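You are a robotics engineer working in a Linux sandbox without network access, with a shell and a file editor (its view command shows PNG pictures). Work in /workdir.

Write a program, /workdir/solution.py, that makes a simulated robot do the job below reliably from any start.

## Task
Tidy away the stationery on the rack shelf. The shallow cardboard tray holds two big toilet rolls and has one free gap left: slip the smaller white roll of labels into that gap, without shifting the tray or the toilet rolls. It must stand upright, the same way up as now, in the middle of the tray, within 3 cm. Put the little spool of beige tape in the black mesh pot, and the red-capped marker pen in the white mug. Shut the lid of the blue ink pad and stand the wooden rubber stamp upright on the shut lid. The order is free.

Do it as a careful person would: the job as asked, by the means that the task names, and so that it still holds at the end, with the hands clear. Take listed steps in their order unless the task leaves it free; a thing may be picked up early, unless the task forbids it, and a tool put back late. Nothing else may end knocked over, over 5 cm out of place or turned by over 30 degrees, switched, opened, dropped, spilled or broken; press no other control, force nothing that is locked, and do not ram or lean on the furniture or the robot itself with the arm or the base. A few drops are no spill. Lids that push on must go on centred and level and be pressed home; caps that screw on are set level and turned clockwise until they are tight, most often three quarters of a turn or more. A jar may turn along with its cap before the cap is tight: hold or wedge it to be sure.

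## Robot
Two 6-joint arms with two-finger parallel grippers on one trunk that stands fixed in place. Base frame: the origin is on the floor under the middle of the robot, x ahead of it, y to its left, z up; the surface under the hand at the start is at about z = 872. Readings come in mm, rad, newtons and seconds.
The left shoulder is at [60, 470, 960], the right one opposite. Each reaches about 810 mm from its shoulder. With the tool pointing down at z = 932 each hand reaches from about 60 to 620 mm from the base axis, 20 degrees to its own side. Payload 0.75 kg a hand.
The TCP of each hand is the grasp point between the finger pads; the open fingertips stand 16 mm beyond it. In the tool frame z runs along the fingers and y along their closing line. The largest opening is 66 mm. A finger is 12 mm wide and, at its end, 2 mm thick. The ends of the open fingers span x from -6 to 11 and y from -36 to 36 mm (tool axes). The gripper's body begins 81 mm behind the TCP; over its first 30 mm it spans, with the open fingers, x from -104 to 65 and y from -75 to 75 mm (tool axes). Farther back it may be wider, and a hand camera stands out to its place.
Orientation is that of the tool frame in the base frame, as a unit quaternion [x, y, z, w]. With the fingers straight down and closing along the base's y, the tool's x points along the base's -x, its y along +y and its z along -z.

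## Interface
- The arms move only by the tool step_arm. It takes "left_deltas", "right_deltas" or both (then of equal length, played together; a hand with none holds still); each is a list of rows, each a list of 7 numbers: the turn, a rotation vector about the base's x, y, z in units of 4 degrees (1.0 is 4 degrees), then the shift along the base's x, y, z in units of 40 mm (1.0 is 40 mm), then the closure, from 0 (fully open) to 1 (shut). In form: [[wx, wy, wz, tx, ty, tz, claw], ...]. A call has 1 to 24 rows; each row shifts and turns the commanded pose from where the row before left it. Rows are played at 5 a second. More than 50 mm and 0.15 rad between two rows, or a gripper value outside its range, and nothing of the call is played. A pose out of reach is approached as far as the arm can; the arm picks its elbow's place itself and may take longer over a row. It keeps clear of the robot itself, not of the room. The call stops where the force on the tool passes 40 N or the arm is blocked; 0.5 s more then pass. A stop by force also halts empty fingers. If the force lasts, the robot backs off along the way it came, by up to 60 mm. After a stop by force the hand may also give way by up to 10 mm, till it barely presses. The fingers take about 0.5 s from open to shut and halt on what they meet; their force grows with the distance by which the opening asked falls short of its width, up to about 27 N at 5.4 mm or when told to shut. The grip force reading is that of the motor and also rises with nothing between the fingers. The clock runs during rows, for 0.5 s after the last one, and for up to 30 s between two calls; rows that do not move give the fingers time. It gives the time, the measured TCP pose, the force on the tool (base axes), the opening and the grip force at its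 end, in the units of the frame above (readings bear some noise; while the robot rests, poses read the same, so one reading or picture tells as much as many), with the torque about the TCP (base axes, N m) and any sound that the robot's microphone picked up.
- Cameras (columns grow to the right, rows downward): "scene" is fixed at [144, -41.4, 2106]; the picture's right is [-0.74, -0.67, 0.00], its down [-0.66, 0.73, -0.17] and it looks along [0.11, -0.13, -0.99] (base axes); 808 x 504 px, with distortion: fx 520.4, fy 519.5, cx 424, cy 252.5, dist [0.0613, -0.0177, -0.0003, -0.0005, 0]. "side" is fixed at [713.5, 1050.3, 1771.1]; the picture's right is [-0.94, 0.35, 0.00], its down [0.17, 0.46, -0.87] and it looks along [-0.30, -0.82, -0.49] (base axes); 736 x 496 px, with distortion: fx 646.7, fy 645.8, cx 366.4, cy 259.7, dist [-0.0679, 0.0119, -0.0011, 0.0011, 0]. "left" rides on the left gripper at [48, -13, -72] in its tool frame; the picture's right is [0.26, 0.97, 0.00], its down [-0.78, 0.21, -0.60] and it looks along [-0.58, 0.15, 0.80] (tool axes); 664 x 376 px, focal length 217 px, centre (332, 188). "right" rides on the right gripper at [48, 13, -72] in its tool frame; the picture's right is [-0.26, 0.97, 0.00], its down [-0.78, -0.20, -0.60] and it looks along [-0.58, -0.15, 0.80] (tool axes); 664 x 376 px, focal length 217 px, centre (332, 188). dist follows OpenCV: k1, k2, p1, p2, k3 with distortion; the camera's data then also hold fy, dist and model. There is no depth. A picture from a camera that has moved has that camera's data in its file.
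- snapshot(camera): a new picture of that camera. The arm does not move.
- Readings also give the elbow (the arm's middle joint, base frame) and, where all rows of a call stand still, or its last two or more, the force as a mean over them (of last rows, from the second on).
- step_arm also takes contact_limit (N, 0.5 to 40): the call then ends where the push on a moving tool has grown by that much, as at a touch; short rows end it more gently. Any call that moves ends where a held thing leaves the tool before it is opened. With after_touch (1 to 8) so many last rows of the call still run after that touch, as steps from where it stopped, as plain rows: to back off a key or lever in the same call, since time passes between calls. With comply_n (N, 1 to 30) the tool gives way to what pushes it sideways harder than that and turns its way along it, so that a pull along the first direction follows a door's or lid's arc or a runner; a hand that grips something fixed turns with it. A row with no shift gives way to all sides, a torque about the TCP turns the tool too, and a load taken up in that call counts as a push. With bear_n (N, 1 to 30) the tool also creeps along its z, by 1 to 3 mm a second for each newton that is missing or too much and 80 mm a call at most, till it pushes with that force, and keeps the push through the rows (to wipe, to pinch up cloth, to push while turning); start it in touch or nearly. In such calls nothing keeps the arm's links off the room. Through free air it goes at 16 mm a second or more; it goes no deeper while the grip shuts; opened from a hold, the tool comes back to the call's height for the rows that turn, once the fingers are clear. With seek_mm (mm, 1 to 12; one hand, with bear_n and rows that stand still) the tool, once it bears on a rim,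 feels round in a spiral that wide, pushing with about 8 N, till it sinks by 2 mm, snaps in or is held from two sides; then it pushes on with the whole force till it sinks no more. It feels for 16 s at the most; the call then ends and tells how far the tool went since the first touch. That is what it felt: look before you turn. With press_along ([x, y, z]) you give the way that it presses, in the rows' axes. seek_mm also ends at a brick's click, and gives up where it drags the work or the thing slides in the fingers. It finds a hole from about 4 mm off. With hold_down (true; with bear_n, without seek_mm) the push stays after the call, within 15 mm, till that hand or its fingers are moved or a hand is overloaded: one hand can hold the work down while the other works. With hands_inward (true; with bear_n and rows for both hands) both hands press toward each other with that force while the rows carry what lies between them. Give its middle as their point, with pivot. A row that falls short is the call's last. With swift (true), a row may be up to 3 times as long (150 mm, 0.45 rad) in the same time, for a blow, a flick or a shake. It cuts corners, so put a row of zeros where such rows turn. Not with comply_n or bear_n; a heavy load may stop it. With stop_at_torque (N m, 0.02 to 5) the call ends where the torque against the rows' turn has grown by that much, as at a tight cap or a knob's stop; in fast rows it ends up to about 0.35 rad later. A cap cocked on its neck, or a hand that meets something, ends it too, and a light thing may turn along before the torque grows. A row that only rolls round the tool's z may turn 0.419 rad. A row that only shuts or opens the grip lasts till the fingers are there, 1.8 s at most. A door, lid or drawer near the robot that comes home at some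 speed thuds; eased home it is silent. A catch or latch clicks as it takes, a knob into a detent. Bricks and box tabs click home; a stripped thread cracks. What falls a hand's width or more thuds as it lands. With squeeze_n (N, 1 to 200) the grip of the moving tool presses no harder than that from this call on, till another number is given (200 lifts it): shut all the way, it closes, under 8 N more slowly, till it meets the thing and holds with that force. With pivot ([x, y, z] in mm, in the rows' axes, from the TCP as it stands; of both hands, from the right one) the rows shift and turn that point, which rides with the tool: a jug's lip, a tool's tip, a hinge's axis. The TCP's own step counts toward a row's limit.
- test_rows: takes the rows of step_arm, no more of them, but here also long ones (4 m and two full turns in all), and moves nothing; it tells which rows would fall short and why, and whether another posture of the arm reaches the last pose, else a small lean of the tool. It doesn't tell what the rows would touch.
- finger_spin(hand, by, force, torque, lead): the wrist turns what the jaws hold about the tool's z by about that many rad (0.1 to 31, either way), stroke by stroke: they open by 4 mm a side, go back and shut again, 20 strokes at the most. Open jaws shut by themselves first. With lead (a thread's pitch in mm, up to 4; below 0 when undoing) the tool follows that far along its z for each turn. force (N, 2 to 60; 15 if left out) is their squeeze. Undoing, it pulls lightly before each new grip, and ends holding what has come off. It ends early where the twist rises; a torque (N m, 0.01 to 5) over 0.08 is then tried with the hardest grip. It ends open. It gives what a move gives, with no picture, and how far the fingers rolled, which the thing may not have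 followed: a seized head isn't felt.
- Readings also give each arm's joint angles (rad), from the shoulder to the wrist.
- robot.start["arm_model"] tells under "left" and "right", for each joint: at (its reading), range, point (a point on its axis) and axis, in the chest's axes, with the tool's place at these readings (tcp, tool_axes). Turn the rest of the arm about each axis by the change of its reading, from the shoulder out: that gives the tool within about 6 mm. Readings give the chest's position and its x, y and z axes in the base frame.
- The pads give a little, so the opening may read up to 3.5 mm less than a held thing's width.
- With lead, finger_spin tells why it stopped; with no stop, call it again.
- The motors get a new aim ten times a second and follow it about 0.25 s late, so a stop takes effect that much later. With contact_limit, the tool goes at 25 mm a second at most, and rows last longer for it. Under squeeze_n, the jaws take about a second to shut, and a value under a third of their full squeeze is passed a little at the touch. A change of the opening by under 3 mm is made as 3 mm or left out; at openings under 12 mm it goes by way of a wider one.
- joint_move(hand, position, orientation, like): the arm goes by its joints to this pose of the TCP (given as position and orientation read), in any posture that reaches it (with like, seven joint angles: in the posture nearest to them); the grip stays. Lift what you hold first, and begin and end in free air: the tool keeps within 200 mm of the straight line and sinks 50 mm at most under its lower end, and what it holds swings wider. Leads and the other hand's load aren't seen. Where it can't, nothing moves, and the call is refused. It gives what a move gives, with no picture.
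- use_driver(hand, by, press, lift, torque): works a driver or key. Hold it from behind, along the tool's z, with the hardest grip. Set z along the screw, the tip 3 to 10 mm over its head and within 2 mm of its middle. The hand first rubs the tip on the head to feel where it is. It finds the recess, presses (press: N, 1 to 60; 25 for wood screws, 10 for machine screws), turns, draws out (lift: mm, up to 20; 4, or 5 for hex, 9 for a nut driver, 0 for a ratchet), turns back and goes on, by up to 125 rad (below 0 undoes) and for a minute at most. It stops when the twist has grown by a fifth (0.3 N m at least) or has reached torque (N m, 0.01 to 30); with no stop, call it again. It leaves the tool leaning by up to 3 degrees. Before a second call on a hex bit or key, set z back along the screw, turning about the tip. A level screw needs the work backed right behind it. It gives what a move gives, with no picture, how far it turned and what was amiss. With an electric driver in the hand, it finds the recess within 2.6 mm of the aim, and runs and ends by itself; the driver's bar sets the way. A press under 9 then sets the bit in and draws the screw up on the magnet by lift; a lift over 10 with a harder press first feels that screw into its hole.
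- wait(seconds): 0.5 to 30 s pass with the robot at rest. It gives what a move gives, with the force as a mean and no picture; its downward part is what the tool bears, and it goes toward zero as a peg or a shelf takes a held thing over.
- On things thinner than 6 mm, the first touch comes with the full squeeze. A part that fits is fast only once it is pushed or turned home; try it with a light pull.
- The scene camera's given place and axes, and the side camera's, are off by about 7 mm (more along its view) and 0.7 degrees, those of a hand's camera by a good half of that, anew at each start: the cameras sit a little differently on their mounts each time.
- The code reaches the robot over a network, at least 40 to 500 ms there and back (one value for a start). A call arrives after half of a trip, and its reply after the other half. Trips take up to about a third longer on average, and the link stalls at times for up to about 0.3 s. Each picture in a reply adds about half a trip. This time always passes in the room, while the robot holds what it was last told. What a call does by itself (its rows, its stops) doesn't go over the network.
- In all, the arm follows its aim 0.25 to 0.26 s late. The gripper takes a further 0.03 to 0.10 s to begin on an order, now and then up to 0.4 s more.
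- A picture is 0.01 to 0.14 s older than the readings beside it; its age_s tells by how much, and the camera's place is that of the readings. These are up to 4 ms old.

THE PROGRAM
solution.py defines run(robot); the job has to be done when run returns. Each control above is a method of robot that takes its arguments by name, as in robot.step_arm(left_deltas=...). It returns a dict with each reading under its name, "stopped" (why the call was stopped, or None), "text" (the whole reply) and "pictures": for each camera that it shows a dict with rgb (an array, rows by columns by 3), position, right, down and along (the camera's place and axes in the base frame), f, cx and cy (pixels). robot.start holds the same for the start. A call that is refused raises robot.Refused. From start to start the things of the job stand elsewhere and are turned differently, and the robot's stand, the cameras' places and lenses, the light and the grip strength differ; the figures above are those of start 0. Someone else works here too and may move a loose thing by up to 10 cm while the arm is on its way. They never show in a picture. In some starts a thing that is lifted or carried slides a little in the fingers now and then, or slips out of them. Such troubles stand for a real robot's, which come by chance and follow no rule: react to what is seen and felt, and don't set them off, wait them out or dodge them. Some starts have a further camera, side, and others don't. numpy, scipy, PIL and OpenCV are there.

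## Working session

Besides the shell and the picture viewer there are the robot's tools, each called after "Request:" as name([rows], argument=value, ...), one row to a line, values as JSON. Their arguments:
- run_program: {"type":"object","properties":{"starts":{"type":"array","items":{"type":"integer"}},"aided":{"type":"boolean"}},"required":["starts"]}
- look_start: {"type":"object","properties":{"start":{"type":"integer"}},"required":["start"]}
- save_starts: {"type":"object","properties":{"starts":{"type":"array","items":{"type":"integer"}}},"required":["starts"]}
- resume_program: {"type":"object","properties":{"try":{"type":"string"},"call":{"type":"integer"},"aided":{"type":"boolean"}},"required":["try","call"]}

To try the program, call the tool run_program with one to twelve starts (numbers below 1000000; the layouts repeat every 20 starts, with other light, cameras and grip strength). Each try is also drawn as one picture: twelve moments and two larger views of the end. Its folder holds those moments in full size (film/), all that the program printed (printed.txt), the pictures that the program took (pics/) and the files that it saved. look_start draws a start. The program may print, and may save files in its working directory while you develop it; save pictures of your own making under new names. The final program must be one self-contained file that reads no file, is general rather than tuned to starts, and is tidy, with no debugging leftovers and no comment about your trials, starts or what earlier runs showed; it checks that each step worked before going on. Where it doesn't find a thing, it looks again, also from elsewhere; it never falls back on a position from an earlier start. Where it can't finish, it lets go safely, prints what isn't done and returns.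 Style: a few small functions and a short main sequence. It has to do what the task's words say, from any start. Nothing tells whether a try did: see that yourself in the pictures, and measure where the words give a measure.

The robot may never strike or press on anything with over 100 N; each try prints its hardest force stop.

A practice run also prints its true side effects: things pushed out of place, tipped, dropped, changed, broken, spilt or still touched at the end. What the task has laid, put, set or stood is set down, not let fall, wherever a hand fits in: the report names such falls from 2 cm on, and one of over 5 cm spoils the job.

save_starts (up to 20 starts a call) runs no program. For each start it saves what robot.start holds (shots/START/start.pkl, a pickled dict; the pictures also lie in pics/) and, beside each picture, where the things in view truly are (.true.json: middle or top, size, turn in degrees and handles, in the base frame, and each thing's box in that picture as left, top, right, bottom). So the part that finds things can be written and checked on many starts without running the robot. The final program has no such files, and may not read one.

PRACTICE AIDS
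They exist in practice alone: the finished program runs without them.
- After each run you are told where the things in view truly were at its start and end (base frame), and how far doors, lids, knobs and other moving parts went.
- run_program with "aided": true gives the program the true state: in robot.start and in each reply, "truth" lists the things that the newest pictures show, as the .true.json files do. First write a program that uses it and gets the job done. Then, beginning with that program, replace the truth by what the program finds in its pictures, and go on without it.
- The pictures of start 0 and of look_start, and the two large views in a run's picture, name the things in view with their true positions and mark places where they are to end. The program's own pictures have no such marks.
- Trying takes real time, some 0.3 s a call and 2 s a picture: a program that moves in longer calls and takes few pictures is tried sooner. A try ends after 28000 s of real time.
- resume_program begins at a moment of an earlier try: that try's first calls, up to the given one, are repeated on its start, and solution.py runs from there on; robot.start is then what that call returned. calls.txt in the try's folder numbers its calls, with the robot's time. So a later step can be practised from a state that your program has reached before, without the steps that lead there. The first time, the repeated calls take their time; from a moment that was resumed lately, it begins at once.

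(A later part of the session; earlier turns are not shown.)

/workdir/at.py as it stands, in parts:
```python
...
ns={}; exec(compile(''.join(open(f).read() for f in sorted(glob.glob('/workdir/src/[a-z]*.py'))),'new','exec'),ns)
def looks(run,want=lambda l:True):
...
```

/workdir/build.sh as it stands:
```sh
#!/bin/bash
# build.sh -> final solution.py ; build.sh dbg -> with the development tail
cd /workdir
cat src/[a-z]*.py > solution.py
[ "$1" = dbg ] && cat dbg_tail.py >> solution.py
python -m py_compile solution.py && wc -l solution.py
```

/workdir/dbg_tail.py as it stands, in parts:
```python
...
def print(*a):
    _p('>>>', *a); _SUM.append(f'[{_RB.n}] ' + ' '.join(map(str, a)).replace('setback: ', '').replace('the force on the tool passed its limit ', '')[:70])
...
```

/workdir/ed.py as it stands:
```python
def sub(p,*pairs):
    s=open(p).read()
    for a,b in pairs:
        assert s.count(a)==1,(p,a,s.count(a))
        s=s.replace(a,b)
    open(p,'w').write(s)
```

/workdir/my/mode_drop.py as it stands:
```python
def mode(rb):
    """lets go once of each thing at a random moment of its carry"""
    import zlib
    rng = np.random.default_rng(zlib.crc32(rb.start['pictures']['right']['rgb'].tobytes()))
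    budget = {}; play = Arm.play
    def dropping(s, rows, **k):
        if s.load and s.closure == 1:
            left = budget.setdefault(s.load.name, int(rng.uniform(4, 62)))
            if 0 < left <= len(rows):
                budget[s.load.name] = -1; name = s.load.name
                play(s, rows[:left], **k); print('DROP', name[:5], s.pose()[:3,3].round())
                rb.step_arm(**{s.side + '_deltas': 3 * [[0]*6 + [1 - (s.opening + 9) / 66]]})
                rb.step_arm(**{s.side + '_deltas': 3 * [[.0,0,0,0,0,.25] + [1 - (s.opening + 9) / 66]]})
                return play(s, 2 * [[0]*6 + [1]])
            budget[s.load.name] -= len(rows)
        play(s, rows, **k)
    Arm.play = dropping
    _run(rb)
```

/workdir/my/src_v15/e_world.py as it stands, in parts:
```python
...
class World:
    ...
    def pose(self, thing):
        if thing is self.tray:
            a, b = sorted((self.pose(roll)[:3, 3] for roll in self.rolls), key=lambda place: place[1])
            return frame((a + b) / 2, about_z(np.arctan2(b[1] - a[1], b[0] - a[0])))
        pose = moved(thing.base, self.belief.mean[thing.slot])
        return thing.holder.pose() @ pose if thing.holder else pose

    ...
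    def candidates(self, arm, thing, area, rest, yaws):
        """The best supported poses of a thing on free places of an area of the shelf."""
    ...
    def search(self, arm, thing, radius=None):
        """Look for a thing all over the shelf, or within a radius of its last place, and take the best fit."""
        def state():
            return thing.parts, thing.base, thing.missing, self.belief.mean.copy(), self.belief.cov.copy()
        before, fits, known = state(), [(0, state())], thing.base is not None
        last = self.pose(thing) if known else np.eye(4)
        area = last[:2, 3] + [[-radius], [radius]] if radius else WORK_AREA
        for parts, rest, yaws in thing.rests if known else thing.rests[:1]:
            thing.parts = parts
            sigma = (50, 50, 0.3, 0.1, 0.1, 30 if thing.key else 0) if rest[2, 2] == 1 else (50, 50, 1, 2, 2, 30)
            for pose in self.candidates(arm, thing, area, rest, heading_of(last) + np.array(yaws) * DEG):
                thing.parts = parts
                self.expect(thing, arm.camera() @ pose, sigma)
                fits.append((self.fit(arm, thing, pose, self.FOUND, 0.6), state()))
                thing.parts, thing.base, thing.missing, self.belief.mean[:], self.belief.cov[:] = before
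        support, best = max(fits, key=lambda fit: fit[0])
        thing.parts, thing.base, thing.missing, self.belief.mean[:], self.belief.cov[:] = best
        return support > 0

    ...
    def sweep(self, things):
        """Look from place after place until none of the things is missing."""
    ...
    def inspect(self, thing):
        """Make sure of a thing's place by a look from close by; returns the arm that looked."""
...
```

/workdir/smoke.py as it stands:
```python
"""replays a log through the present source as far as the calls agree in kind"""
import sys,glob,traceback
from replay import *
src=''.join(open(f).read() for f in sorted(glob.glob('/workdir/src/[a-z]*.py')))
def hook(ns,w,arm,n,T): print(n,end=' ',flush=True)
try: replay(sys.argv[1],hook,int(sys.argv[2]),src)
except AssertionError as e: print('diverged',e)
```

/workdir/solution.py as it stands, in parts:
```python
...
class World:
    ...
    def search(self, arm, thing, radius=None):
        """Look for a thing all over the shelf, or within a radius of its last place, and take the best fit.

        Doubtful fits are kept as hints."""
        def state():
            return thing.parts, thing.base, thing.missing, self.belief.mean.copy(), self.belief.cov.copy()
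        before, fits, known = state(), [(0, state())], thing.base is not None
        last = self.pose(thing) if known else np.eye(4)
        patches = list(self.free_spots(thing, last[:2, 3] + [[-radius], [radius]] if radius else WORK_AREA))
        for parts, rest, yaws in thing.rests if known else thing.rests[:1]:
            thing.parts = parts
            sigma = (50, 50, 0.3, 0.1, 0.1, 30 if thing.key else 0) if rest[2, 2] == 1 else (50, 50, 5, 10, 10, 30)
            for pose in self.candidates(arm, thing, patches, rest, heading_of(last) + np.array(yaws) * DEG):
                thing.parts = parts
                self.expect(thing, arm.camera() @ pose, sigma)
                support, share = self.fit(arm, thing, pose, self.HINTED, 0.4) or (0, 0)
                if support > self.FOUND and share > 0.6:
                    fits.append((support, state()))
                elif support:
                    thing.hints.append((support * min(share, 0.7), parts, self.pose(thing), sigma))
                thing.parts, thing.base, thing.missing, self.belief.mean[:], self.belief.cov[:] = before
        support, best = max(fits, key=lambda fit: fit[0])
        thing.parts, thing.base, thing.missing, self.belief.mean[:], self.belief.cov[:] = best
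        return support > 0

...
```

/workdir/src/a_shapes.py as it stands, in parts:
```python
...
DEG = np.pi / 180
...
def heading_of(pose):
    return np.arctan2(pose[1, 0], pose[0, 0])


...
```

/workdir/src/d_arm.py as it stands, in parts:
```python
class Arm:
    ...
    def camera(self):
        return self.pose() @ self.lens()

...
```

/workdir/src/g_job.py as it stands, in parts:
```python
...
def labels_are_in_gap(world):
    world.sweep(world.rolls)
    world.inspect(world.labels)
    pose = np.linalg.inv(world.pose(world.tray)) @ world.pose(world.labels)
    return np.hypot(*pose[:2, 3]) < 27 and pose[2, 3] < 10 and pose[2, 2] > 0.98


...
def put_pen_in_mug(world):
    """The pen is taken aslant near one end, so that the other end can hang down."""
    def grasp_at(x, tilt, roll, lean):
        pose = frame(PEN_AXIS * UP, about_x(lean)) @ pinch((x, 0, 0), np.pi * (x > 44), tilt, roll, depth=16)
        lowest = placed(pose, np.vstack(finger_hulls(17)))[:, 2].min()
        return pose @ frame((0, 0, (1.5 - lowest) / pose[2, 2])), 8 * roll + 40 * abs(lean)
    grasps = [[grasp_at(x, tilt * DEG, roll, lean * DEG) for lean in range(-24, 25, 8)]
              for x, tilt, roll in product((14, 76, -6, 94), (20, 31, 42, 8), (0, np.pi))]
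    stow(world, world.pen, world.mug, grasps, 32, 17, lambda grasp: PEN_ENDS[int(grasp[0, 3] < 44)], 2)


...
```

```bash
cd /workdir && export OMP_NUM_THREADS=1 && python - <<'E'
from ed import sub
sub('/workdir/src/g_job.py',
('''    """The pen is taken aslant near one end, so that the other end can hang down."""''','''    """The pen is taken aslant near one end, so that the other end can hang down; the cap's clip grips badly."""'''),
("8 * roll + 40 * abs(lean)","8 * roll + 40 * abs(lean) + 7 * (x < 44)"))
E
./build.sh dbg
```

```text
1383 solution.py
```

Request:
run_program(starts=[100,105,106,107,108,109,110,111,112,113,114], aided=true)

```text
start 100: the program ran to its end; ended at 558 s after 235 calls; force stops 0; side effects: none; picture: runs/024_start100/film.png
truly, at the start (base frame, mm): label roll middle [287.0, -283.0, 898.0], turned -60.0 degrees; delivery tray top [448.0, -250.0, 876.0], turned -90.0 degrees; tape roll on its spool middle [309.0, -152.0, 893.0], turned 136.0 degrees; pen pot middle [549.0, -18.0, 921.0], turned -17.0 degrees; marker pen middle [361.0, -442.0, 881.0], turned -179.0 degrees; mug middle [416.0, -587.0, 919.0], turned -111.0 degrees; ink pad lid middle [334.0, 104.0, 916.0], turned to 100.2 degrees (shut 0.0, open 180.0); rubber stamp middle [279.0, -6.0, 911.0], turned 152.0 degrees; ink pad middle [383.0, 101.0, 879.0], turned 87.0 degrees; toilet roll middle [448.0, -340.0, 925.0], turned -90.0 degrees; toilet roll middle [448.0, -160.0, 925.0], turned -90.0 degrees; cardboard tray middle [448.0, -250.0, 887.0], turned -90.0 degrees; day pad pack middle [638.0, -250.0, 914.0], turned -87.0 degrees; family pad pack middle [597.0, 285.0, 924.0], turned -93.0 degrees
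truly, at the end (base frame, mm): label roll middle [434.0, -249.0, 902.0], turned -50.0 degrees; delivery tray top [448.0, -250.0, 876.0], turned -90.0 degrees; tape roll on its spool middle [547.0, -10.0, 896.0], turned -140.0 degrees; pen pot middle [549.0, -18.0, 921.0], turned -17.0 degrees; marker pen middle [419.0, -570.0, 946.0], turned -90.0 degrees; mug middle [416.0, -587.0, 919.0], turned -111.0 degrees; ink pad lid middle [385.0, 100.0, 887.0], turned to -0.0 degrees (shut 0.0, open 180.0); rubber stamp middle [387.0, 99.0, 928.0], turned 87.0 degrees; ink pad middle [385.0, 100.0, 879.0], turned 87.0 degrees; toilet roll middle [448.0, -340.0, 925.0], turned -90.0 degrees; cardboard tray middle [448.0, -250.0, 887.0], turned -90.0 degrees; toilet roll middle [448.0, -160.0, 925.0], turned -90.0 degrees; family pad pack middle [597.0, 285.0, 924.0], turned -93.0 degrees
truly, parts that move: ink pad lid turns from 0 (shut) to 180 (open) degrees: 100.2 at the start, -0 to 100.2 on the way, -0 at the end; bench scale tare button slides from 0 (shut) to 2 (open) mm: -0 at the start, -0 to -0 on the way, -0 at the end; scanner power switch turns from -10 (shut) to 10 (open) degrees: -10 at the start, -10 to -10 on the way, -10 at the end
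[173] the marker pen has slipped out of the fingers; [173] the marker pen has to be taken again; [235] all done | real 936

start 105: the program ran to its end; ended at 544 s after 210 calls; force stops 0; side effects: none; picture: runs/024_start105/film.png
truly, at the start (base frame, mm): label roll middle [320.0, -336.0, 898.0], turned -107.0 degrees; delivery tray top [470.0, -289.0, 876.0], turned -90.0 degrees; tape roll on its spool middle [326.0, -239.0, 893.0], turned -180.0 degrees; pen pot middle [562.0, -16.0, 921.0], turned 169.0 degrees; marker pen middle [338.0, -511.0, 881.0], turned -5.0 degrees; mug middle [535.0, -562.0, 919.0], turned -22.0 degrees; ink pad lid middle [383.0, 26.0, 916.0], turned to 100.2 degrees (shut 0.0, open 180.0); rubber stamp middle [285.0, -150.0, 911.0], turned -88.0 degrees; ink pad middle [364.0, 72.0, 879.0], turned -158.0 degrees; toilet roll middle [470.0, -379.0, 925.0], turned -90.0 degrees; toilet roll middle [470.0, -199.0, 925.0], turned -90.0 degrees; cardboard tray middle [470.0, -289.0, 887.0], turned -90.0 degrees
truly, at the end (base frame, mm): label roll middle [453.0, -289.0, 902.0], turned -98.0 degrees; tape roll on its spool middle [571.0, -18.0, 897.0], turned 99.0 degrees; pen pot middle [562.0, -16.0, 921.0], turned 169.0 degrees; marker pen middle [518.0, -553.0, 946.0], turned 31.0 degrees; mug middle [535.0, -562.0, 919.0], turned -22.0 degrees; ink pad lid middle [364.0, 74.0, 887.0], turned to -0.0 degrees (shut 0.0, open 180.0); rubber stamp middle [365.0, 75.0, 928.0], turned -84.0 degrees; ink pad middle [364.0, 74.0, 879.0], turned -158.0 degrees; toilet roll middle [470.0, -379.0, 925.0], turned -90.0 degrees; cardboard tray middle [470.0, -289.0, 887.0], turned -90.0 degrees;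 toilet roll middle [470.0, -199.0, 925.0], turned -90.0 degrees
truly, parts that move: ink pad lid turns from 0 (shut) to 180 (open) degrees: 100.2 at the start, -0 to 100.2 on the way, -0 at the end; bench scale tare button slides from 0 (shut) to 2 (open) mm: -0 at the start, -0 to -0 on the way, -0 at the end; black flask flip lid turns from 0 (shut) to 125 (open) degrees: 0.5 at the start, 0.5 to 0.5 on the way, 0.5 at the end; black flask lock ring turns from 0 (shut) to 120 (open) degrees: 0 at the start, 0 to 0 on the way, 0 at the end; black flask button slides from 0 (shut) to 3 (open) mm: -0 at the start, -0 to -0 on the way, -0 at the end; scanner power switch turns from -10 (shut) to 10 (open) degrees: -10 at the start, -10 to -10 on the way, -10 at the end
[210] all done | real 897

start 106: the program ran to its end; ended at 417 s after 199 calls; force stops 0; side effects: none; picture: runs/024_start106/film.png
truly, at the start (base frame, mm): label roll middle [340.0, -343.0, 898.0], turned 94.0 degrees; delivery tray top [470.0, -314.0, 876.0], turned -90.0 degrees; tape roll on its spool middle [274.0, -203.0, 893.0], turned 37.0 degrees; pen pot middle [540.0, -62.0, 921.0], turned -112.0 degrees; marker pen middle [405.0, -551.0, 881.0], turned -83.0 degrees; mug middle [497.0, -558.0, 919.0], turned 109.0 degrees; ink pad lid middle [358.0, 71.0, 916.0], turned to 100.2 degrees (shut 0.0, open 180.0); rubber stamp middle [303.0, -54.0, 911.0], turned 4.0 degrees; ink pad middle [367.0, 23.0, 879.0], turned 11.0 degrees; toilet roll middle [470.0, -224.0, 925.0], turned -90.0 degrees; toilet roll middle [470.0, -404.0, 925.0], turned -90.0 degrees; cardboard tray middle [470.0, -314.0, 887.0], turned -90.0 degrees; day pad pack middle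 [660.0, -315.0, 914.0], turned -87.0 degrees; long pad pack middle [659.0, -171.0, 913.0], turned -92.0 degrees
truly, at the end (base frame, mm): label roll middle [457.0, -314.0, 902.0], turned 107.0 degrees; delivery tray top [470.0, -314.0, 876.0], turned -90.0 degrees; tape roll on its spool middle [533.0, -65.0, 896.0], turned -111.0 degrees; pen pot middle [540.0, -62.0, 921.0], turned -112.0 degrees; marker pen middle [502.0, -575.0, 946.0], turned 46.0 degrees; mug middle [497.0, -558.0, 919.0], turned 109.0 degrees; ink pad lid middle [367.0, 23.0, 887.0], turned to -0.0 degrees (shut 0.0, open 180.0); rubber stamp middle [368.0, 26.0, 928.0], turned 2.0 degrees; ink pad middle [367.0, 23.0, 879.0], turned 11.0 degrees; toilet roll middle [470.0, -404.0, 925.0], turned -90.0 degrees; cardboard tray middle [470.0, -314.0, 887.0], turned -90.0 degrees; toilet roll middle [470.0, -224.0, 925.0], turned -90.0 degrees
truly, parts that move: ink pad lid turns from 0 (shut) to 180 (open) degrees: 100.2 at the start, -0 to 100.2 on the way, -0 at the end; soap pump slides from 0 (shut) to 13 (open) mm: -0 at the start, -0 to -0 on the way, -0 at the end; bench scale tare button slides from 0 (shut) to 2 (open) mm: -0 at the start, -0 to -0 on the way, -0 at the end; scanner power switch turns from -10 (shut) to 10 (open) degrees: -10 at the start, -10 to -10 on the way, -10 at the end; black flask flip lid turns from 0 (shut) to 125 (open) degrees: 0.5 at the start, 0.5 to 0.5 on the way, 0.5 at the end
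[199] all done | real 844

start 107: the program ran to its end; ended at 409 s after 200 calls; force stops 0; side effects: none; picture: runs/024_start107/film.png
truly, at the start (base frame, mm): label roll middle [273.0, -349.0, 898.0], turned 161.0 degrees; delivery tray top [470.0, -320.0, 876.0], turned -90.0 degrees; tape roll on its spool middle [265.0, -257.0, 893.0], turned 32.0 degrees; pen pot middle [541.0, -103.0, 921.0], turned -80.0 degrees; marker pen middle [359.0, -388.0, 881.0], turned -94.0 degrees; mug middle [452.0, -538.0, 919.0], turned -176.0 degrees; ink pad lid middle [490.0, 91.0, 916.0], turned to 100.2 degrees (shut 0.0, open 180.0); rubber stamp middle [397.0, -76.0, 911.0], turned 51.0 degrees; ink pad middle [460.0, 52.0, 879.0], turned -37.0 degrees; toilet roll middle [470.0, -230.0, 925.0], turned -90.0 degrees; toilet roll middle [470.0, -410.0, 925.0], turned -90.0 degrees; cardboard tray middle [470.0, -320.0, 887.0], turned -90.0 degrees; day pad pack middle [660.0, -320.0, 914.0], turned -87.0 degrees; long pad pack middle [659.0, -177.0, 913.0], turned -92.0 degrees
truly, at the end (base frame, mm): label roll middle [456.0, -321.0, 902.0], turned -59.0 degrees; delivery tray top [470.0, -320.0, 876.0], turned -90.0 degrees; tape roll on its spool middle [534.0, -109.0, 896.0], turned 23.0 degrees; pen pot middle [541.0, -103.0, 921.0], turned -80.0 degrees; marker pen middle [472.0, -540.0, 946.0], turned 21.0 degrees; mug middle [452.0, -538.0, 919.0], turned -176.0 degrees; ink pad lid middle [460.0, 52.0, 887.0], turned to -0.0 degrees (shut 0.0, open 180.0); rubber stamp middle [461.0, 53.0, 928.0], turned 114.0 degrees; ink pad middle [460.0, 52.0, 879.0], turned -37.0 degrees; toilet roll middle [470.0, -410.0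, 925.0], turned -90.0 degrees; cardboard tray middle [470.0, -320.0, 887.0], turned -90.0 degrees; toilet roll middle [470.0, -230.0, 925.0], turned -90.0 degrees
truly, parts that move: ink pad lid turns from 0 (shut) to 180 (open) degrees: 100.2 at the start, -0 to 100.2 on the way, -0 at the end; bench scale tare button slides from 0 (shut) to 2 (open) mm: -0 at the start, -0 to -0 on the way, -0 at the end; black flask flip lid turns from 0 (shut) to 125 (open) degrees: 0.5 at the start, 0.5 to 0.5 on the way, 0.5 at the end
[200] all done | real 815

start 108: the program ran to its end; ended at 517 s after 201 calls; force stops 0; side effects: none; picture: runs/024_start108/film.png
truly, at the start (base frame, mm): label roll middle [299.0, -302.0, 898.0], turned 140.0 degrees; delivery tray top [470.0, -280.0, 876.0], turned -90.0 degrees; tape roll on its spool middle [275.0, -158.0, 893.0], turned 0.0 degrees; pen pot middle [533.0, -31.0, 921.0], turned -104.0 degrees; marker pen middle [313.0, -517.0, 881.0], turned -25.0 degrees; mug middle [517.0, -576.0, 919.0], turned -149.0 degrees; ink pad lid middle [346.0, 115.0, 916.0], turned to 100.2 degrees (shut 0.0, open 180.0); rubber stamp middle [350.0, -85.0, 911.0], turned -78.0 degrees; ink pad middle [309.0, 147.0, 879.0], turned -131.0 degrees; toilet roll middle [470.0, -370.0, 925.0], turned -90.0 degrees; toilet roll middle [470.0, -190.0, 925.0], turned -90.0 degrees; cardboard tray middle [470.0, -280.0, 887.0], turned -90.0 degrees; day pad pack middle [660.0, -280.0, 914.0], turned -87.0 degrees; family pad pack middle [619.0, 255.0, 924.0], turned -93.0 degrees
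truly, at the end (base frame, mm): label roll middle [455.0, -280.0, 902.0], turned 154.0 degrees; tape roll on its spool middle [538.0, -39.0, 896.0], turned 115.0 degrees; pen pot middle [533.0, -31.0, 921.0], turned -104.0 degrees; marker pen middle [532.0, -566.0, 946.0], turned 29.0 degrees; mug middle [517.0, -576.0, 919.0], turned -149.0 degrees; ink pad lid middle [309.0, 147.0, 887.0], turned to -0.0 degrees (shut 0.0, open 180.0); rubber stamp middle [310.0, 150.0, 928.0], turned 50.0 degrees; ink pad middle [309.0, 147.0, 879.0], turned -131.0 degrees; toilet roll middle [470.0, -370.0, 925.0], turned -90.0 degrees; cardboard tray middle [470.0, -280.0, 887.0], turned -90.0 degrees; toilet roll middle [470.0, -190.0, 925.0], turned -90.0 degrees
truly, parts that move: ink pad lid turns from 0 (shut) to 180 (open) degrees: 100.2 at the start, -0 to 100.2 on the way, -0 at the end; soap pump slides from 0 (shut) to 13 (open) mm: -0 at the start, -0 to -0 on the way, -0 at the end; bench scale tare button slides from 0 (shut) to 2 (open) mm: -0 at the start, -0 to -0 on the way, -0 at the end; scanner power switch turns from -10 (shut) to 10 (open) degrees: -10 at the start, -10 to -10 on the way, -10 at the end
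[201] all done | real 908

start 109: the program ran to its end; ended at 464 s after 211 calls; force stops 0; side effects: none; picture: runs/024_start109/film.png
truly, at the start (base frame, mm): label roll middle [351.0, -288.0, 898.0], turned 152.0 degrees; delivery tray top [488.0, -250.0, 876.0], turned -90.0 degrees; tape roll on its spool middle [292.0, -182.0, 893.0], turned -174.0 degrees; pen pot middle [536.0, -17.0, 921.0], turned -125.0 degrees; marker pen middle [312.0, -447.0, 881.0], turned -171.0 degrees; mug middle [476.0, -497.0, 919.0], turned 29.0 degrees; ink pad lid middle [379.0, -1.0, 916.0], turned to 100.2 degrees (shut 0.0, open 180.0); rubber stamp middle [244.0, 1.0, 911.0], turned -93.0 degrees; ink pad middle [355.0, 42.0, 879.0], turned -151.0 degrees; toilet roll middle [488.0, -340.0, 925.0], turned -90.0 degrees; toilet roll middle [488.0, -160.0, 925.0], turned -90.0 degrees; cardboard tray middle [488.0, -250.0, 887.0], turned -90.0 degrees; day pad pack middle [678.0, -250.0, 914.0], turned -87.0 degrees; family pad pack middle [637.0, 285.0, 924.0], turned -93.0 degrees
truly, at the end (base frame, mm): label roll middle [466.0, -250.0, 902.0], turned -35.0 degrees; tape roll on its spool middle [541.0, -24.0, 896.0], turned -59.0 degrees; pen pot middle [536.0, -17.0, 921.0], turned -125.0 degrees; marker pen middle [463.0, -502.0, 946.0], turned 63.0 degrees; mug middle [476.0, -497.0, 919.0], turned 30.0 degrees; ink pad lid middle [355.0, 42.0, 887.0], turned to -0.0 degrees (shut 0.0, open 180.0); rubber stamp middle [354.0, 44.0, 928.0], turned -150.0 degrees; ink pad middle [355.0, 42.0, 879.0], turned -151.0 degrees; toilet roll middle [488.0, -340.0, 925.0], turned -90.0 degrees; cardboard tray middle [488.0, -250.0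, 887.0], turned -90.0 degrees; toilet roll middle [488.0, -160.0, 925.0], turned -90.0 degrees
truly, parts that move: ink pad lid turns from 0 (shut) to 180 (open) degrees: 100.2 at the start, -0 to 100.2 on the way, -0 at the end; bench scale tare button slides from 0 (shut) to 2 (open) mm: -0 at the start, -0 to -0 on the way, -0 at the end; scanner power switch turns from -10 (shut) to 10 (open) degrees: -10 at the start, -10 to -10 on the way, -10 at the end
[211] all done | real 910

start 110: the program ran to its end; ended at 480 s after 209 calls; force stops 0; side effects: none; picture: runs/024_start110/film.png
truly, at the start (base frame, mm): label roll middle [285.0, -286.0, 898.0], turned 98.0 degrees; delivery tray top [470.0, -268.0, 876.0], turned -90.0 degrees; tape roll on its spool middle [347.0, -170.0, 893.0], turned -17.0 degrees; pen pot middle [561.0, -28.0, 921.0], turned -132.0 degrees; marker pen middle [366.0, -577.0, 881.0], turned 40.0 degrees; mug middle [555.0, -593.0, 919.0], turned -52.0 degrees; ink pad lid middle [400.0, 124.0, 916.0], turned to 100.2 degrees (shut 0.0, open 180.0); rubber stamp middle [273.0, -106.0, 911.0], turned 9.0 degrees; ink pad middle [423.0, 167.0, 879.0], turned 152.0 degrees; toilet roll middle [470.0, -358.0, 925.0], turned -90.0 degrees; toilet roll middle [470.0, -178.0, 925.0], turned -90.0 degrees; cardboard tray middle [470.0, -268.0, 887.0], turned -90.0 degrees; day pad pack middle [660.0, -269.0, 914.0], turned -87.0 degrees; family pad pack middle [619.0, 267.0, 924.0], turned -93.0 degrees
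truly, at the end (base frame, mm): label roll middle [454.0, -268.0, 902.0], turned 81.0 degrees; delivery tray top [470.0, -268.0, 876.0], turned -90.0 degrees; tape roll on its spool middle [566.0, -23.0, 896.0], turned 95.0 degrees; pen pot middle [561.0, -28.0, 921.0], turned -132.0 degrees; marker pen middle [545.0, -578.0, 946.0], turned -95.0 degrees; mug middle [555.0, -593.0, 919.0], turned -52.0 degrees; ink pad lid middle [423.0, 168.0, 887.0], turned to -0.0 degrees (shut 0.0, open 180.0); rubber stamp middle [424.0, 167.0, 928.0], turned -29.0 degrees; ink pad middle [423.0, 168.0, 879.0], turned 152.0 degrees; toilet roll middle [470.0, -358.0, 925.0], turned -90.0 degrees; cardboard tray middle [470.0, -268.0, 887.0], turned -90.0 degrees; toilet roll middle [470.0, -178.0, 925.0], turned -90.0 degrees; family pad pack middle [619.0, 267.0, 924.0], turned -93.0 degrees
truly, parts that move: ink pad lid turns from 0 (shut) to 180 (open) degrees: 100.2 at the start, -0 to 100.2 on the way, -0 at the end; bench scale tare button slides from 0 (shut) to 2 (open) mm: -0 at the start, -0 to -0 on the way, -0 at the end; scanner power switch turns from -10 (shut) to 10 (open) degrees: -10 at the start, -10 to -10 on the way, -10 at the end
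[209] all done | real 895

start 111: the program ran to its end; ended at 474 s after 207 calls; force stops 0; side effects: none; picture: runs/024_start111/film.png
truly, at the start (base frame, mm): label roll middle [288.0, -326.0, 898.0], turned -5.0 degrees; delivery tray top [470.0, -287.0, 876.0], turned -90.0 degrees; tape roll on its spool middle [279.0, -206.0, 893.0], turned 46.0 degrees; pen pot middle [554.0, -54.0, 921.0], turned -63.0 degrees; marker pen middle [386.0, -529.0, 881.0], turned -160.0 degrees; mug middle [630.0, -514.0, 919.0], turned 95.0 degrees; ink pad lid middle [464.0, 118.0, 916.0], turned to 100.2 degrees (shut 0.0, open 180.0); rubber stamp middle [340.0, -110.0, 911.0], turned -168.0 degrees; ink pad middle [510.0, 137.0, 879.0], turned 112.0 degrees; toilet roll middle [470.0, -197.0, 925.0], turned -90.0 degrees; toilet roll middle [470.0, -377.0, 925.0], turned -90.0 degrees; cardboard tray middle [470.0, -287.0, 887.0], turned -90.0 degrees; day pad pack middle [660.0, -288.0, 914.0], turned -87.0 degrees
truly, at the end (base frame, mm): label roll middle [452.0, -288.0, 902.0], turned 4.0 degrees; delivery tray top [470.0, -287.0, 876.0], turned -90.0 degrees; tape roll on its spool middle [551.0, -60.0, 896.0], turned -89.0 degrees; pen pot middle [554.0, -54.0, 921.0], turned -63.0 degrees; marker pen middle [640.0, -514.0, 946.0], turned -125.0 degrees; mug middle [630.0, -514.0, 919.0], turned 95.0 degrees; ink pad lid middle [513.0, 137.0, 887.0], turned to -0.0 degrees (shut 0.0, open 180.0); rubber stamp middle [514.0, 139.0, 928.0], turned -73.0 degrees; ink pad middle [513.0, 137.0, 879.0], turned 112.0 degrees; toilet roll middle [470.0, -377.0, 925.0], turned -90.0 degrees; cardboard tray middle [470.0, -287.0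, 887.0], turned -90.0 degrees; toilet roll middle [470.0, -197.0, 925.0], turned -90.0 degrees
truly, parts that move: ink pad lid turns from 0 (shut) to 180 (open) degrees: 100.2 at the start, -0 to 100.2 on the way, -0 at the end; bench scale tare button slides from 0 (shut) to 2 (open) mm: -0 at the start, -0 to -0 on the way, -0 at the end; scanner power switch turns from -10 (shut) to 10 (open) degrees: -10 at the start, -10 to -10 on the way, -10 at the end
[207] all done | real 871

start 112: the program ran to its end; ended at 471 s after 199 calls; force stops 0; side effects: none; picture: runs/024_start112/film.png
truly, at the start (base frame, mm): label roll middle [308.0, -351.0, 898.0], turned 34.0 degrees; delivery tray top [484.0, -316.0, 876.0], turned -90.0 degrees; tape roll on its spool middle [262.0, -215.0, 893.0], turned -155.0 degrees; pen pot middle [545.0, -57.0, 921.0], turned 105.0 degrees; marker pen middle [362.0, -638.0, 881.0], turned 87.0 degrees; mug middle [558.0, -643.0, 919.0], turned -46.0 degrees; ink pad lid middle [482.0, 62.0, 916.0], turned to 100.2 degrees (shut 0.0, open 180.0); rubber stamp middle [291.0, -40.0, 911.0], turned 164.0 degrees; ink pad middle [478.0, 111.0, 879.0], turned -175.0 degrees; toilet roll middle [485.0, -226.0, 925.0], turned -90.0 degrees; toilet roll middle [483.0, -406.0, 925.0], turned -90.0 degrees; cardboard tray middle [484.0, -316.0, 887.0], turned -90.0 degrees
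truly, at the end (base frame, mm): label roll middle [470.0, -318.0, 902.0], turned -55.0 degrees; tape roll on its spool middle [539.0, -52.0, 896.0], turned 76.0 degrees; pen pot middle [545.0, -57.0, 921.0], turned 105.0 degrees; marker pen middle [544.0, -649.0, 945.0], turned 80.0 degrees; mug middle [558.0, -643.0, 919.0], turned -46.0 degrees; ink pad lid middle [478.0, 111.0, 887.0], turned to -0.0 degrees (shut 0.0, open 180.0); rubber stamp middle [479.0, 111.0, 928.0], turned -176.0 degrees; ink pad middle [478.0, 111.0, 879.0], turned -175.0 degrees; toilet roll middle [483.0, -406.0, 925.0], turned -90.0 degrees; cardboard tray middle [484.0, -316.0, 887.0], turned -90.0 degrees; toilet roll middle [485.0, -226.0, 925.0], turned -90.0 degrees
truly, parts that move: ink pad lid turns from 0 (shut) to 180 (open) degrees: 100.2 at the start, -0 to 100.2 on the way, -0 at the end; bench scale tare button slides from 0 (shut) to 2 (open) mm: -0 at the start, -0 to -0 on the way, -0 at the end; scanner power switch turns from -10 (shut) to 10 (open) degrees: -10 at the start, -10 to -10 on the way, -10 at the end
[199] all done | real 854

start 113: the program ran to its end; ended at 517 s after 254 calls; force stops 0; side effects: none; picture: runs/024_start113/film.png
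truly, at the start (base frame, mm): label roll middle [363.0, -361.0, 898.0], turned -13.0 degrees; delivery tray top [514.0, -338.0, 876.0], turned -87.0 degrees; tape roll on its spool middle [307.0, -258.0, 893.0], turned 103.0 degrees; pen pot middle [582.0, -12.0, 921.0], turned 164.0 degrees; marker pen middle [301.0, -555.0, 881.0], turned 90.0 degrees; mug middle [502.0, -579.0, 919.0], turned -110.0 degrees; ink pad lid middle [401.0, 58.0, 916.0], turned to 100.2 degrees (shut 0.0, open 180.0); rubber stamp middle [350.0, -86.0, 911.0], turned 140.0 degrees; ink pad middle [439.0, 89.0, 879.0], turned 130.0 degrees; toilet roll middle [510.0, -248.0, 925.0], turned -87.0 degrees; cardboard tray middle [514.0, -338.0, 887.0], turned -87.0 degrees; toilet roll middle [518.0, -428.0, 925.0], turned -87.0 degrees
truly, at the end (base frame, mm): label roll middle [494.0, -337.0, 902.0], turned 131.0 degrees; delivery tray top [514.0, -338.0, 876.0], turned -87.0 degrees; tape roll on its spool middle [585.0, -3.0, 897.0], turned 1.0 degrees; pen pot middle [582.0, -12.0, 921.0], turned 165.0 degrees; marker pen middle [507.0, -561.0, 946.0], turned 34.0 degrees; mug middle [502.0, -579.0, 919.0], turned -110.0 degrees; ink pad lid middle [439.0, 89.0, 887.0], turned to -0.0 degrees (shut 0.0, open 180.0); rubber stamp middle [438.0, 93.0, 928.0], turned 129.0 degrees; ink pad middle [439.0, 89.0, 879.0], turned 130.0 degrees; toilet roll middle [518.0, -428.0, 925.0], turned -87.0 degrees; cardboard tray middle [514.0, -338.0, 887.0], turned -87.0 degrees; toilet roll middle [510.0, -248.0, 925.0], turned -87.0 degrees
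truly, parts that move: ink pad lid turns from 0 (shut) to 180 (open) degrees: 100.2 at the start, -0 to 100.2 on the way, -0 at the end; soap pump slides from 0 (shut) to 13 (open) mm: -0 at the start, -0 to -0 on the way, -0 at the end; bench scale tare button slides from 0 (shut) to 2 (open) mm: -0 at the start, -0 to -0 on the way, -0 at the end
[254] all done | real 944

start 114: the program ran to its end; ended at 477 s after 210 calls; force stops 0; side effects: none; picture: runs/024_start114/film.png
truly, at the start (base frame, mm): label roll middle [293.0, -306.0, 898.0], turned 34.0 degrees; delivery tray top [457.0, -262.0, 876.0], turned -95.0 degrees; tape roll on its spool middle [318.0, -171.0, 893.0], turned -159.0 degrees; pen pot middle [526.0, -30.0, 921.0], turned -90.0 degrees; marker pen middle [393.0, -521.0, 881.0], turned -172.0 degrees; mug middle [559.0, -592.0, 919.0], turned -133.0 degrees; ink pad lid middle [317.0, 70.0, 916.0], turned to 100.2 degrees (shut 0.0, open 180.0); rubber stamp middle [303.0, -81.0, 911.0], turned -76.0 degrees; ink pad middle [357.0, 98.0, 879.0], turned 125.0 degrees; toilet roll middle [464.0, -172.0, 925.0], turned -95.0 degrees; toilet roll middle [450.0, -352.0, 925.0], turned -95.0 degrees; cardboard tray middle [457.0, -262.0, 887.0], turned -95.0 degrees; family pad pack middle [595.0, 285.0, 924.0], turned -93.0 degrees
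truly, at the end (base frame, mm): label roll middle [441.0, -260.0, 902.0], turned 37.0 degrees; delivery tray top [457.0, -262.0, 876.0], turned -95.0 degrees; tape roll on its spool middle [529.0, -36.0, 896.0], turned -65.0 degrees; pen pot middle [526.0, -30.0, 921.0], turned -90.0 degrees; marker pen middle [572.0, -578.0, 946.0], turned -94.0 degrees; mug middle [559.0, -592.0, 919.0], turned -133.0 degrees; ink pad lid middle [357.0, 97.0, 887.0], turned to -0.0 degrees (shut 0.0, open 180.0); rubber stamp middle [361.0, 95.0, 928.0], turned -54.0 degrees; ink pad middle [357.0, 97.0, 879.0], turned 125.0 degrees; toilet roll middle [450.0, -352.0, 925.0], turned -95.0 degrees; cardboard tray middle [457.0, -262.0, 887.0], turned -95.0 degrees; toilet roll middle [464.0, -172.0, 925.0], turned -95.0 degrees; family pad pack middle [595.0, 285.0, 924.0], turned -93.0 degrees
truly, parts that move: ink pad lid turns from 0 (shut) to 180 (open) degrees: 100.2 at the start, -0 to 100.2 on the way, -0 at the end; bench scale tare button slides from 0 (shut) to 2 (open) mm: -0 at the start, -0 to -0 on the way, -0 at the end; scanner power switch turns from -10 (shut) to 10 (open) degrees: -10 at the start, -10 to -10 on the way, -10 at the end; black flask flip lid turns from 0 (shut) to 125 (open) degrees: 0.5 at the start, 0.5 to 0.5 on the way, 0.5 at the end
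[210] all done | real 926
```

```bash
cd /workdir && export OMP_NUM_THREADS=1 && grep -v "^        T" runs/024_start113/dbg.txt | head -24 | cut -c1-150; for r in runs/02[34]*; do echo -n "${r:14}:$(grep -m1 -B4 '^==' $r/dbg.txt | grep -o '^\[[0-9]*\]' | tail -1) "; done; echo; python ev.py 024 | cut -d'|' -f1
```

```text
[2] r1 [ 440. -291. 1123.] w66 23s: toil .78/.8 toil .79/.9 mug .55/.9
[4] r2 [ 280. -279. 1118.] w66 35s: toil .66/1.0 mug .58/.5 labe .81/.9 tape .90/1.0 mark .82/1.0
[6] r3 [ 279.  -70. 1119.] w66 23s: labe .84/1.0 mug .44/.6 tape .93/1.0 mesh .64/1.0 stam .90/1.0
[8] r3 [ 419.  -93. 1116.] w66 15s: toil .73/.3 toil .80/.8 mesh .67/1.0 ink  .68/.7@100
[10] r3 [ 380. -366. 1081.] w66 2s: toil .82/1.0 toil .73/.4 labe .85/1.0 mug .64/.5 mark .77/1.0
[12] r3 [ 380. -370. 1077.] w66 2s: toil .82/1.0 toil .73/.4 labe .86/1.0 mug .64/.6 mark .75/1.0
      plan 35.8 [0.68]
      plan 35.5 [-1.68]
== label roll: right tool z [  -0.    0. -100.] q [ 19.  -5. 122.  -1.  63.  83.] (9s)
[15] r3 [ 345. -377.  988.] w66 1s: labe .83/1.0 mug .42/1.0
   [16] grip 38 -> 37.8
[18] r3 [ 345. -376.  953.] w38 1s: labe .78/.8 mug .38/.3
   [20] settle x2 err [-0.1 -0.3 -0.7] F[-0.  2.  6.]
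   [24] settle x3 err [-0.2  1.6 -0.8] F[ 5.  1. -8.]
[25] r3 [ 344. -374.  927.] w38 1s: labe .71/.8
   [26] grip 0 -> 24.6
[28] r3 [ 344. -374.  940.] w25 1s: labe .71/.7
[31] r3 [ 573. -385. 1071.] w25 2s: labe .54/.7 toil .78/1.0 mug .57/.6
      plan 31.4 [0.84]
   [33] settle x1 err [ 0.6 -1.3  0.6] F[21.  7.  6.]
[34] r3 [ 482. -342. 1045.] w25 2s: labe .55/.7 toil .75/.5 mesh .69/1.0 tape .83/1.0
   [35] settle x1 err [-2.  -0.5  0.8] F[2. 1. 6.]
[36] r3 [ 491. -342. 1007.] w25 2s: labe .54/.7 toil .64/.4 toil .78/.3 mesh .67/.8 tape .75/1.0
   [37] settle x1 err [-1.1  1.7  0.4] F[3. 2. 6.]
100:[20] 101:[20] 102:[19] 103:[20] 104:[12] 115:[10] 116:[16] 117:[9] 118:[20] 119:[16] 100:[20] 105:[20] 106:[10] 107:[10] 108:[10] 109:[20] 110:[20] 111:[16] 112:[12] 113:[12] 114:[19] 
024_start100 lab14 st2 lab fall0; tape fall36; stamp fall0; SLIP pen 6s d5 z127 -> [ 349. -442.  881.] tilt18 moved32; pen fall5 
024_start105 lab17 st1 lab fall1; tape fall41; stamp fall1; pen fall3 
024_start106 lab13 st3 lab fall0; tape fall40; stamp fall0; pen fall4 
024_start107 lab14 st1 lab fall0; tape fall32; stamp fall1; pen fall9 
024_start108 lab15 st3 lab fall1; tape fall39; stamp fall1; pen fall2 
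024_start109 lab22 st2 lab fall0; tape fall39; stamp fall1; pen fall8 
024_start110 lab16 st1 lab fall0; tape fall40; stamp fall1; pen fall3 
024_start111 lab18 st2 lab fall0; tape fall38; stamp fall1; pen fall6 
024_start112 lab14 st1 lab fall0; tape fall35; stamp fall1; pen fall6 
024_start113 lab20 st4 lab fall0; tape fall37; stamp fall1; stamp fall0; pen fall4 
024_start114 lab16 st4 lab fall0; tape fall39; stamp fall1; pen fall1 
```

View /workdir/runs/024_start113/film.png

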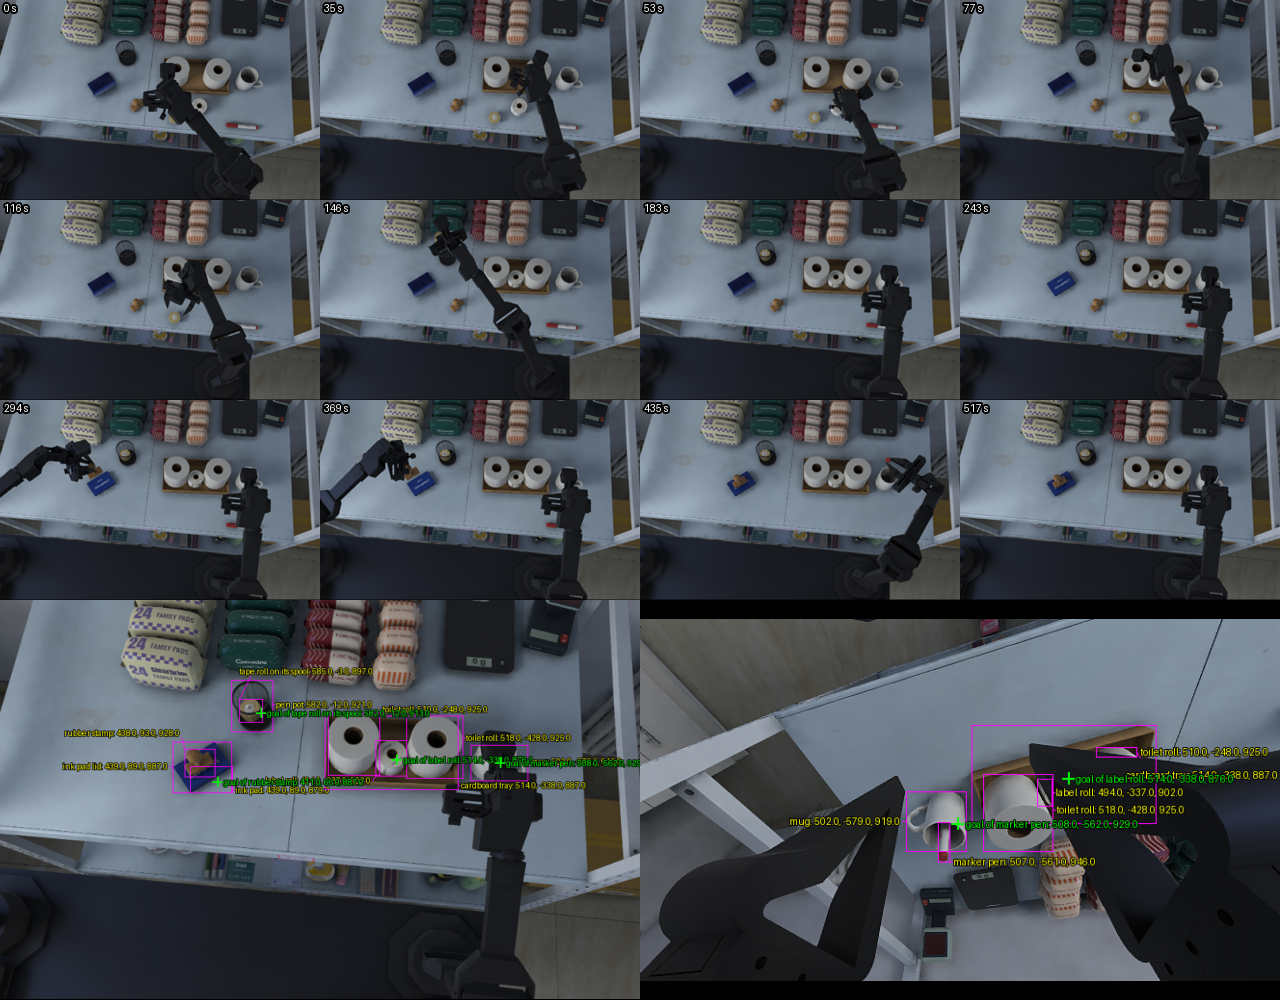

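```bash
cd /workdir && sed -n '/== stamp/,/== marker/p' runs/024_start113/dbg.txt | sed -n '/grip 39/,/== stamp/p' | cut -c1-170 | head -24; ls runs/024_start113/film | tail -4; grep -rn -i "goal" shots/13/*.json shots/13/pics/*.true.json 2>/dev/null | head -3 | cut -c1-300; python -c "
import cv2
im=cv2.imread('runs/024_start113/film.png')[720:820,100:420]
cv2.imwrite('my/a.png',cv2.resize(im,None,fx=4,fy=4,interpolation=cv2.INTER_CUBIC))"
```

```text
   [152] grip 39 -> 39.4
   [155] grip 66.0 -> 65.9
[157] l3 [ 440.  106. 1043.] w66 1s: toil .44/.7 toil .57/.8 ink  .80/1.0@0 mug .30/.7 mesh .70/.5 mark .58/1.0 stam .88/1.0
        T stam [443.  84. 928.] tilt 0/0 err [-0.6  2.8  3.7] | ink  [439.  89. 879.] tilt 0/0 err [ 0.   2.2 -0. ]
[159] l3 [ 441.  105. 1060.] w66 2s: toil .42/.7 toil .60/.8 ink  .71/.6@0 mug .36/.7 mesh .70/.5 mark .58/1.0 stam .76/1.0
        T stam [443.  84. 928.] tilt 0/0 err [-0.8  2.8  4.1] | ink  [439.  89. 879.] tilt 0/0 err [-17.8  23.3  -0.1]
[160] l3 [ 440.  106. 1060.] w66 2s: toil .42/.7 toil .60/.8 ink  .71/.6@0 mug .36/.7 mesh .71/.5 mark .59/1.0 stam .76/1.0
        T stam [443.  84. 928.] tilt 0/1 err [-0.9  2.8  4.3] | ink  [439.  89. 879.] tilt 0/0 err [-17.6  23.1  -0.1]
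      plan 1.1 [-0.0]
== stamp: left tool z [   1.    0. -100.] q [ -45.   39.   51.    1.   90. -145.] (12s)
   [190] grip 39 -> 39.0
   [193] grip 66.0 -> 65.9
[195] l3 [ 425.  106. 1059.] w66 1s: ink  .87/1.0@0 mesh .48/1.0 stam .89/1.0
        T stam [438.  93. 928.] tilt 0/1 err [-0.2  2.2  4.2] | ink  [439.  89. 879.] tilt 0/0 err [ 0.6  1.8 -0.3]
[197] l3 [ 425.  107. 1047.] w66 1s: ink  .87/1.0@0 mesh .49/1.0 stam .89/1.0
        T stam [438.  93. 928.] tilt 0/1 err [-0.1  2.1  4.5] | ink  [439.  89. 879.] tilt 0/0 err [ 0.9  1.6 -0.3]
[200] r3 [ 318. -512. 1078.] w66 2s: toil .45/.3 mug .53/1.0 mark .81/1.0
        T stam [438.  93. 928.] tilt 0/1 err [0.  2.2 4.5] | ink  [439.  89. 879.] tilt 0/0 err [ 1.   1.7 -0.3]
      plan 5.7 [0.62, 0.0, 0.0, -0.11, -0.11, 2.07]
== marker pen: right tool z [ -0.  14. -99.] q [ -33.   -3.  129.    7.   59. -123.] (15s)
08_294s.png
09_369s.png
10_435s.png
11_517s.png
```

View /workdir/my/a.png

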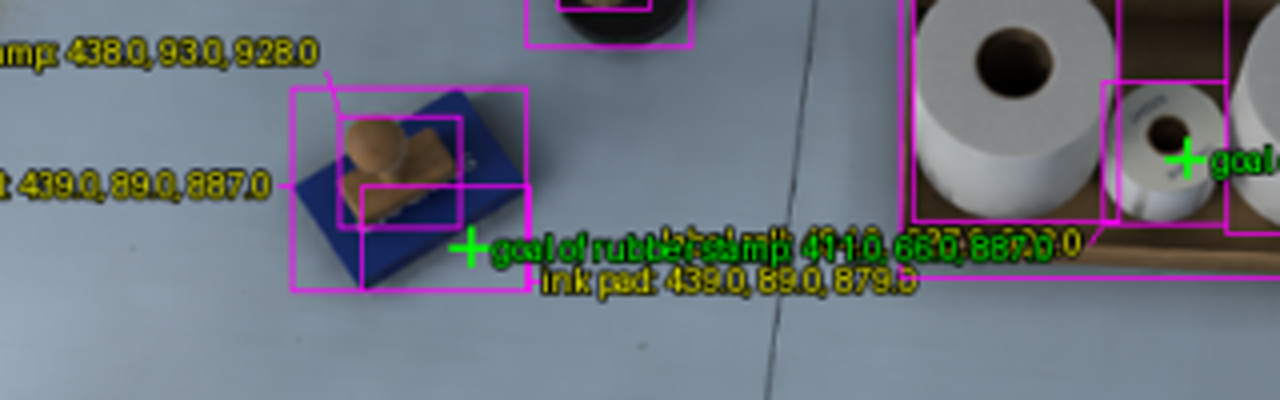

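```bash
cd /workdir && export OMP_NUM_THREADS=1 && cat > t11.py <<'E'
import sys
from at import *
for run in sys.argv[1:]:
    out=[]
    for n,w,arm,T in looks(run,lambda l:l['load'] is None and l['opening']>60 and l['things'][2][0] is not None and not l['things'][2][2]):
        if 'ink pad' not in T or np.linalg.norm(arm.camera()[:2,3]-w.pose(w.pad)[:2,3])>70: continue
        a=ns['lid_angle'](w); P=w.pose(w.pad); ok=w.search(arm,w.pad,95); d=np.linalg.norm(w.pose(w.pad)[:2,3]-T['ink pad']['centre'][:2])
        out.append(f"{n}:{'' if ok else '-'}{ns['lid_angle'](w)}/{d:.0f}"+('' if a==ns['lid_angle'](w) else f'(was {a})'))
    print(run[4:],' '.join(out),flush=True)
E
python t11.py 024_start113
python - <<'E'
from ed import sub
sub('/workdir/src/e_world.py',
('''        before, fits, known = state(), [(0, state())], thing.base is not None
        last = self.pose(thing) if known else np.eye(4)
''','''        before, fits, known = state(), [(0, state())], thing.base is not None
        last = self.pose(thing) if known else np.eye(4)
        unmoved = [] if thing.missing else [np.linalg.inv(arm.camera()) @ last]
'''),
("            for pose in self.candidates(arm, thing, patches, rest, heading_of(last) + np.array(yaws) * DEG):",
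 "            for pose in unmoved + self.candidates(arm, thing, patches, rest, heading_of(last) + np.array(yaws) * DEG):"))
E
(python t11.py 024_start113 024_start100 024_start105 024_start106 024_start107 > my/a.txt &) ; python t11.py 024_start108 024_start109 024_start110 024_start111 024_start112 024_start114; sleep 5; cat my/a.txt
```

```text
start113 94:100/2 109:0/3 157:0/30 159:0/28 160:0/28 195:-0/2 244:-0/4 246:-0/4 248:-0/4 250:-0/4
start108 82:100/2 98:0/4 100:0/4 101:0/4 142:0/5 144:0/5 193:0/4 194:0/4 195:0/4 197:0/4
start109 113:0/5 156:0/4 158:0/4 202:0/4 207:0/4
start110 93:100/4 107:0/4 109:0/4 110:0/4 151:0/3 153:0/3 200:0/3 202:0/3 203:0/3 205:0/3
start111 90:100/3
start112 
start114 94:100/2 110:0/3 112:0/3 113:0/3 154:0/4 156:0/3 201:0/3 203:0/3 204:0/3 206:0/3
start113 94:100/2 109:0/3 157:0/2 159:0/28 160:0/28 195:0/2 244:0/4 246:0/4 248:0/4 250:0/4
start100 93:100/7 110:0/7 112:0/7 113:0/7 154:0/6 156:0/6 226:0/6 228:0/6 229:0/6 231:0/6
start105 92:100/0 110:0/2 112:0/2 114:0/2 153:0/1 155:0/2 200:0/2 202:0/2 204:0/2 206:0/2
start106 
start107 
```

```bash
cd /workdir && export OMP_NUM_THREADS=1 && python - <<'E'
from ed import sub
sub('/workdir/src/g_job.py',
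('''    world.sweep(world.rolls)
    world.inspect(world.labels)
''','''    for thing in (*world.rolls, world.labels):
        world.inspect(thing)
'''))
E
python smoke.py 024_start113 12; cp my/mode_drop.py my/mode.py; ./build.sh dbg; rm -rf my/src_v24; cp -r src my/src_v24
```

```text
2 4 6 8 10 12 1384 solution.py
```

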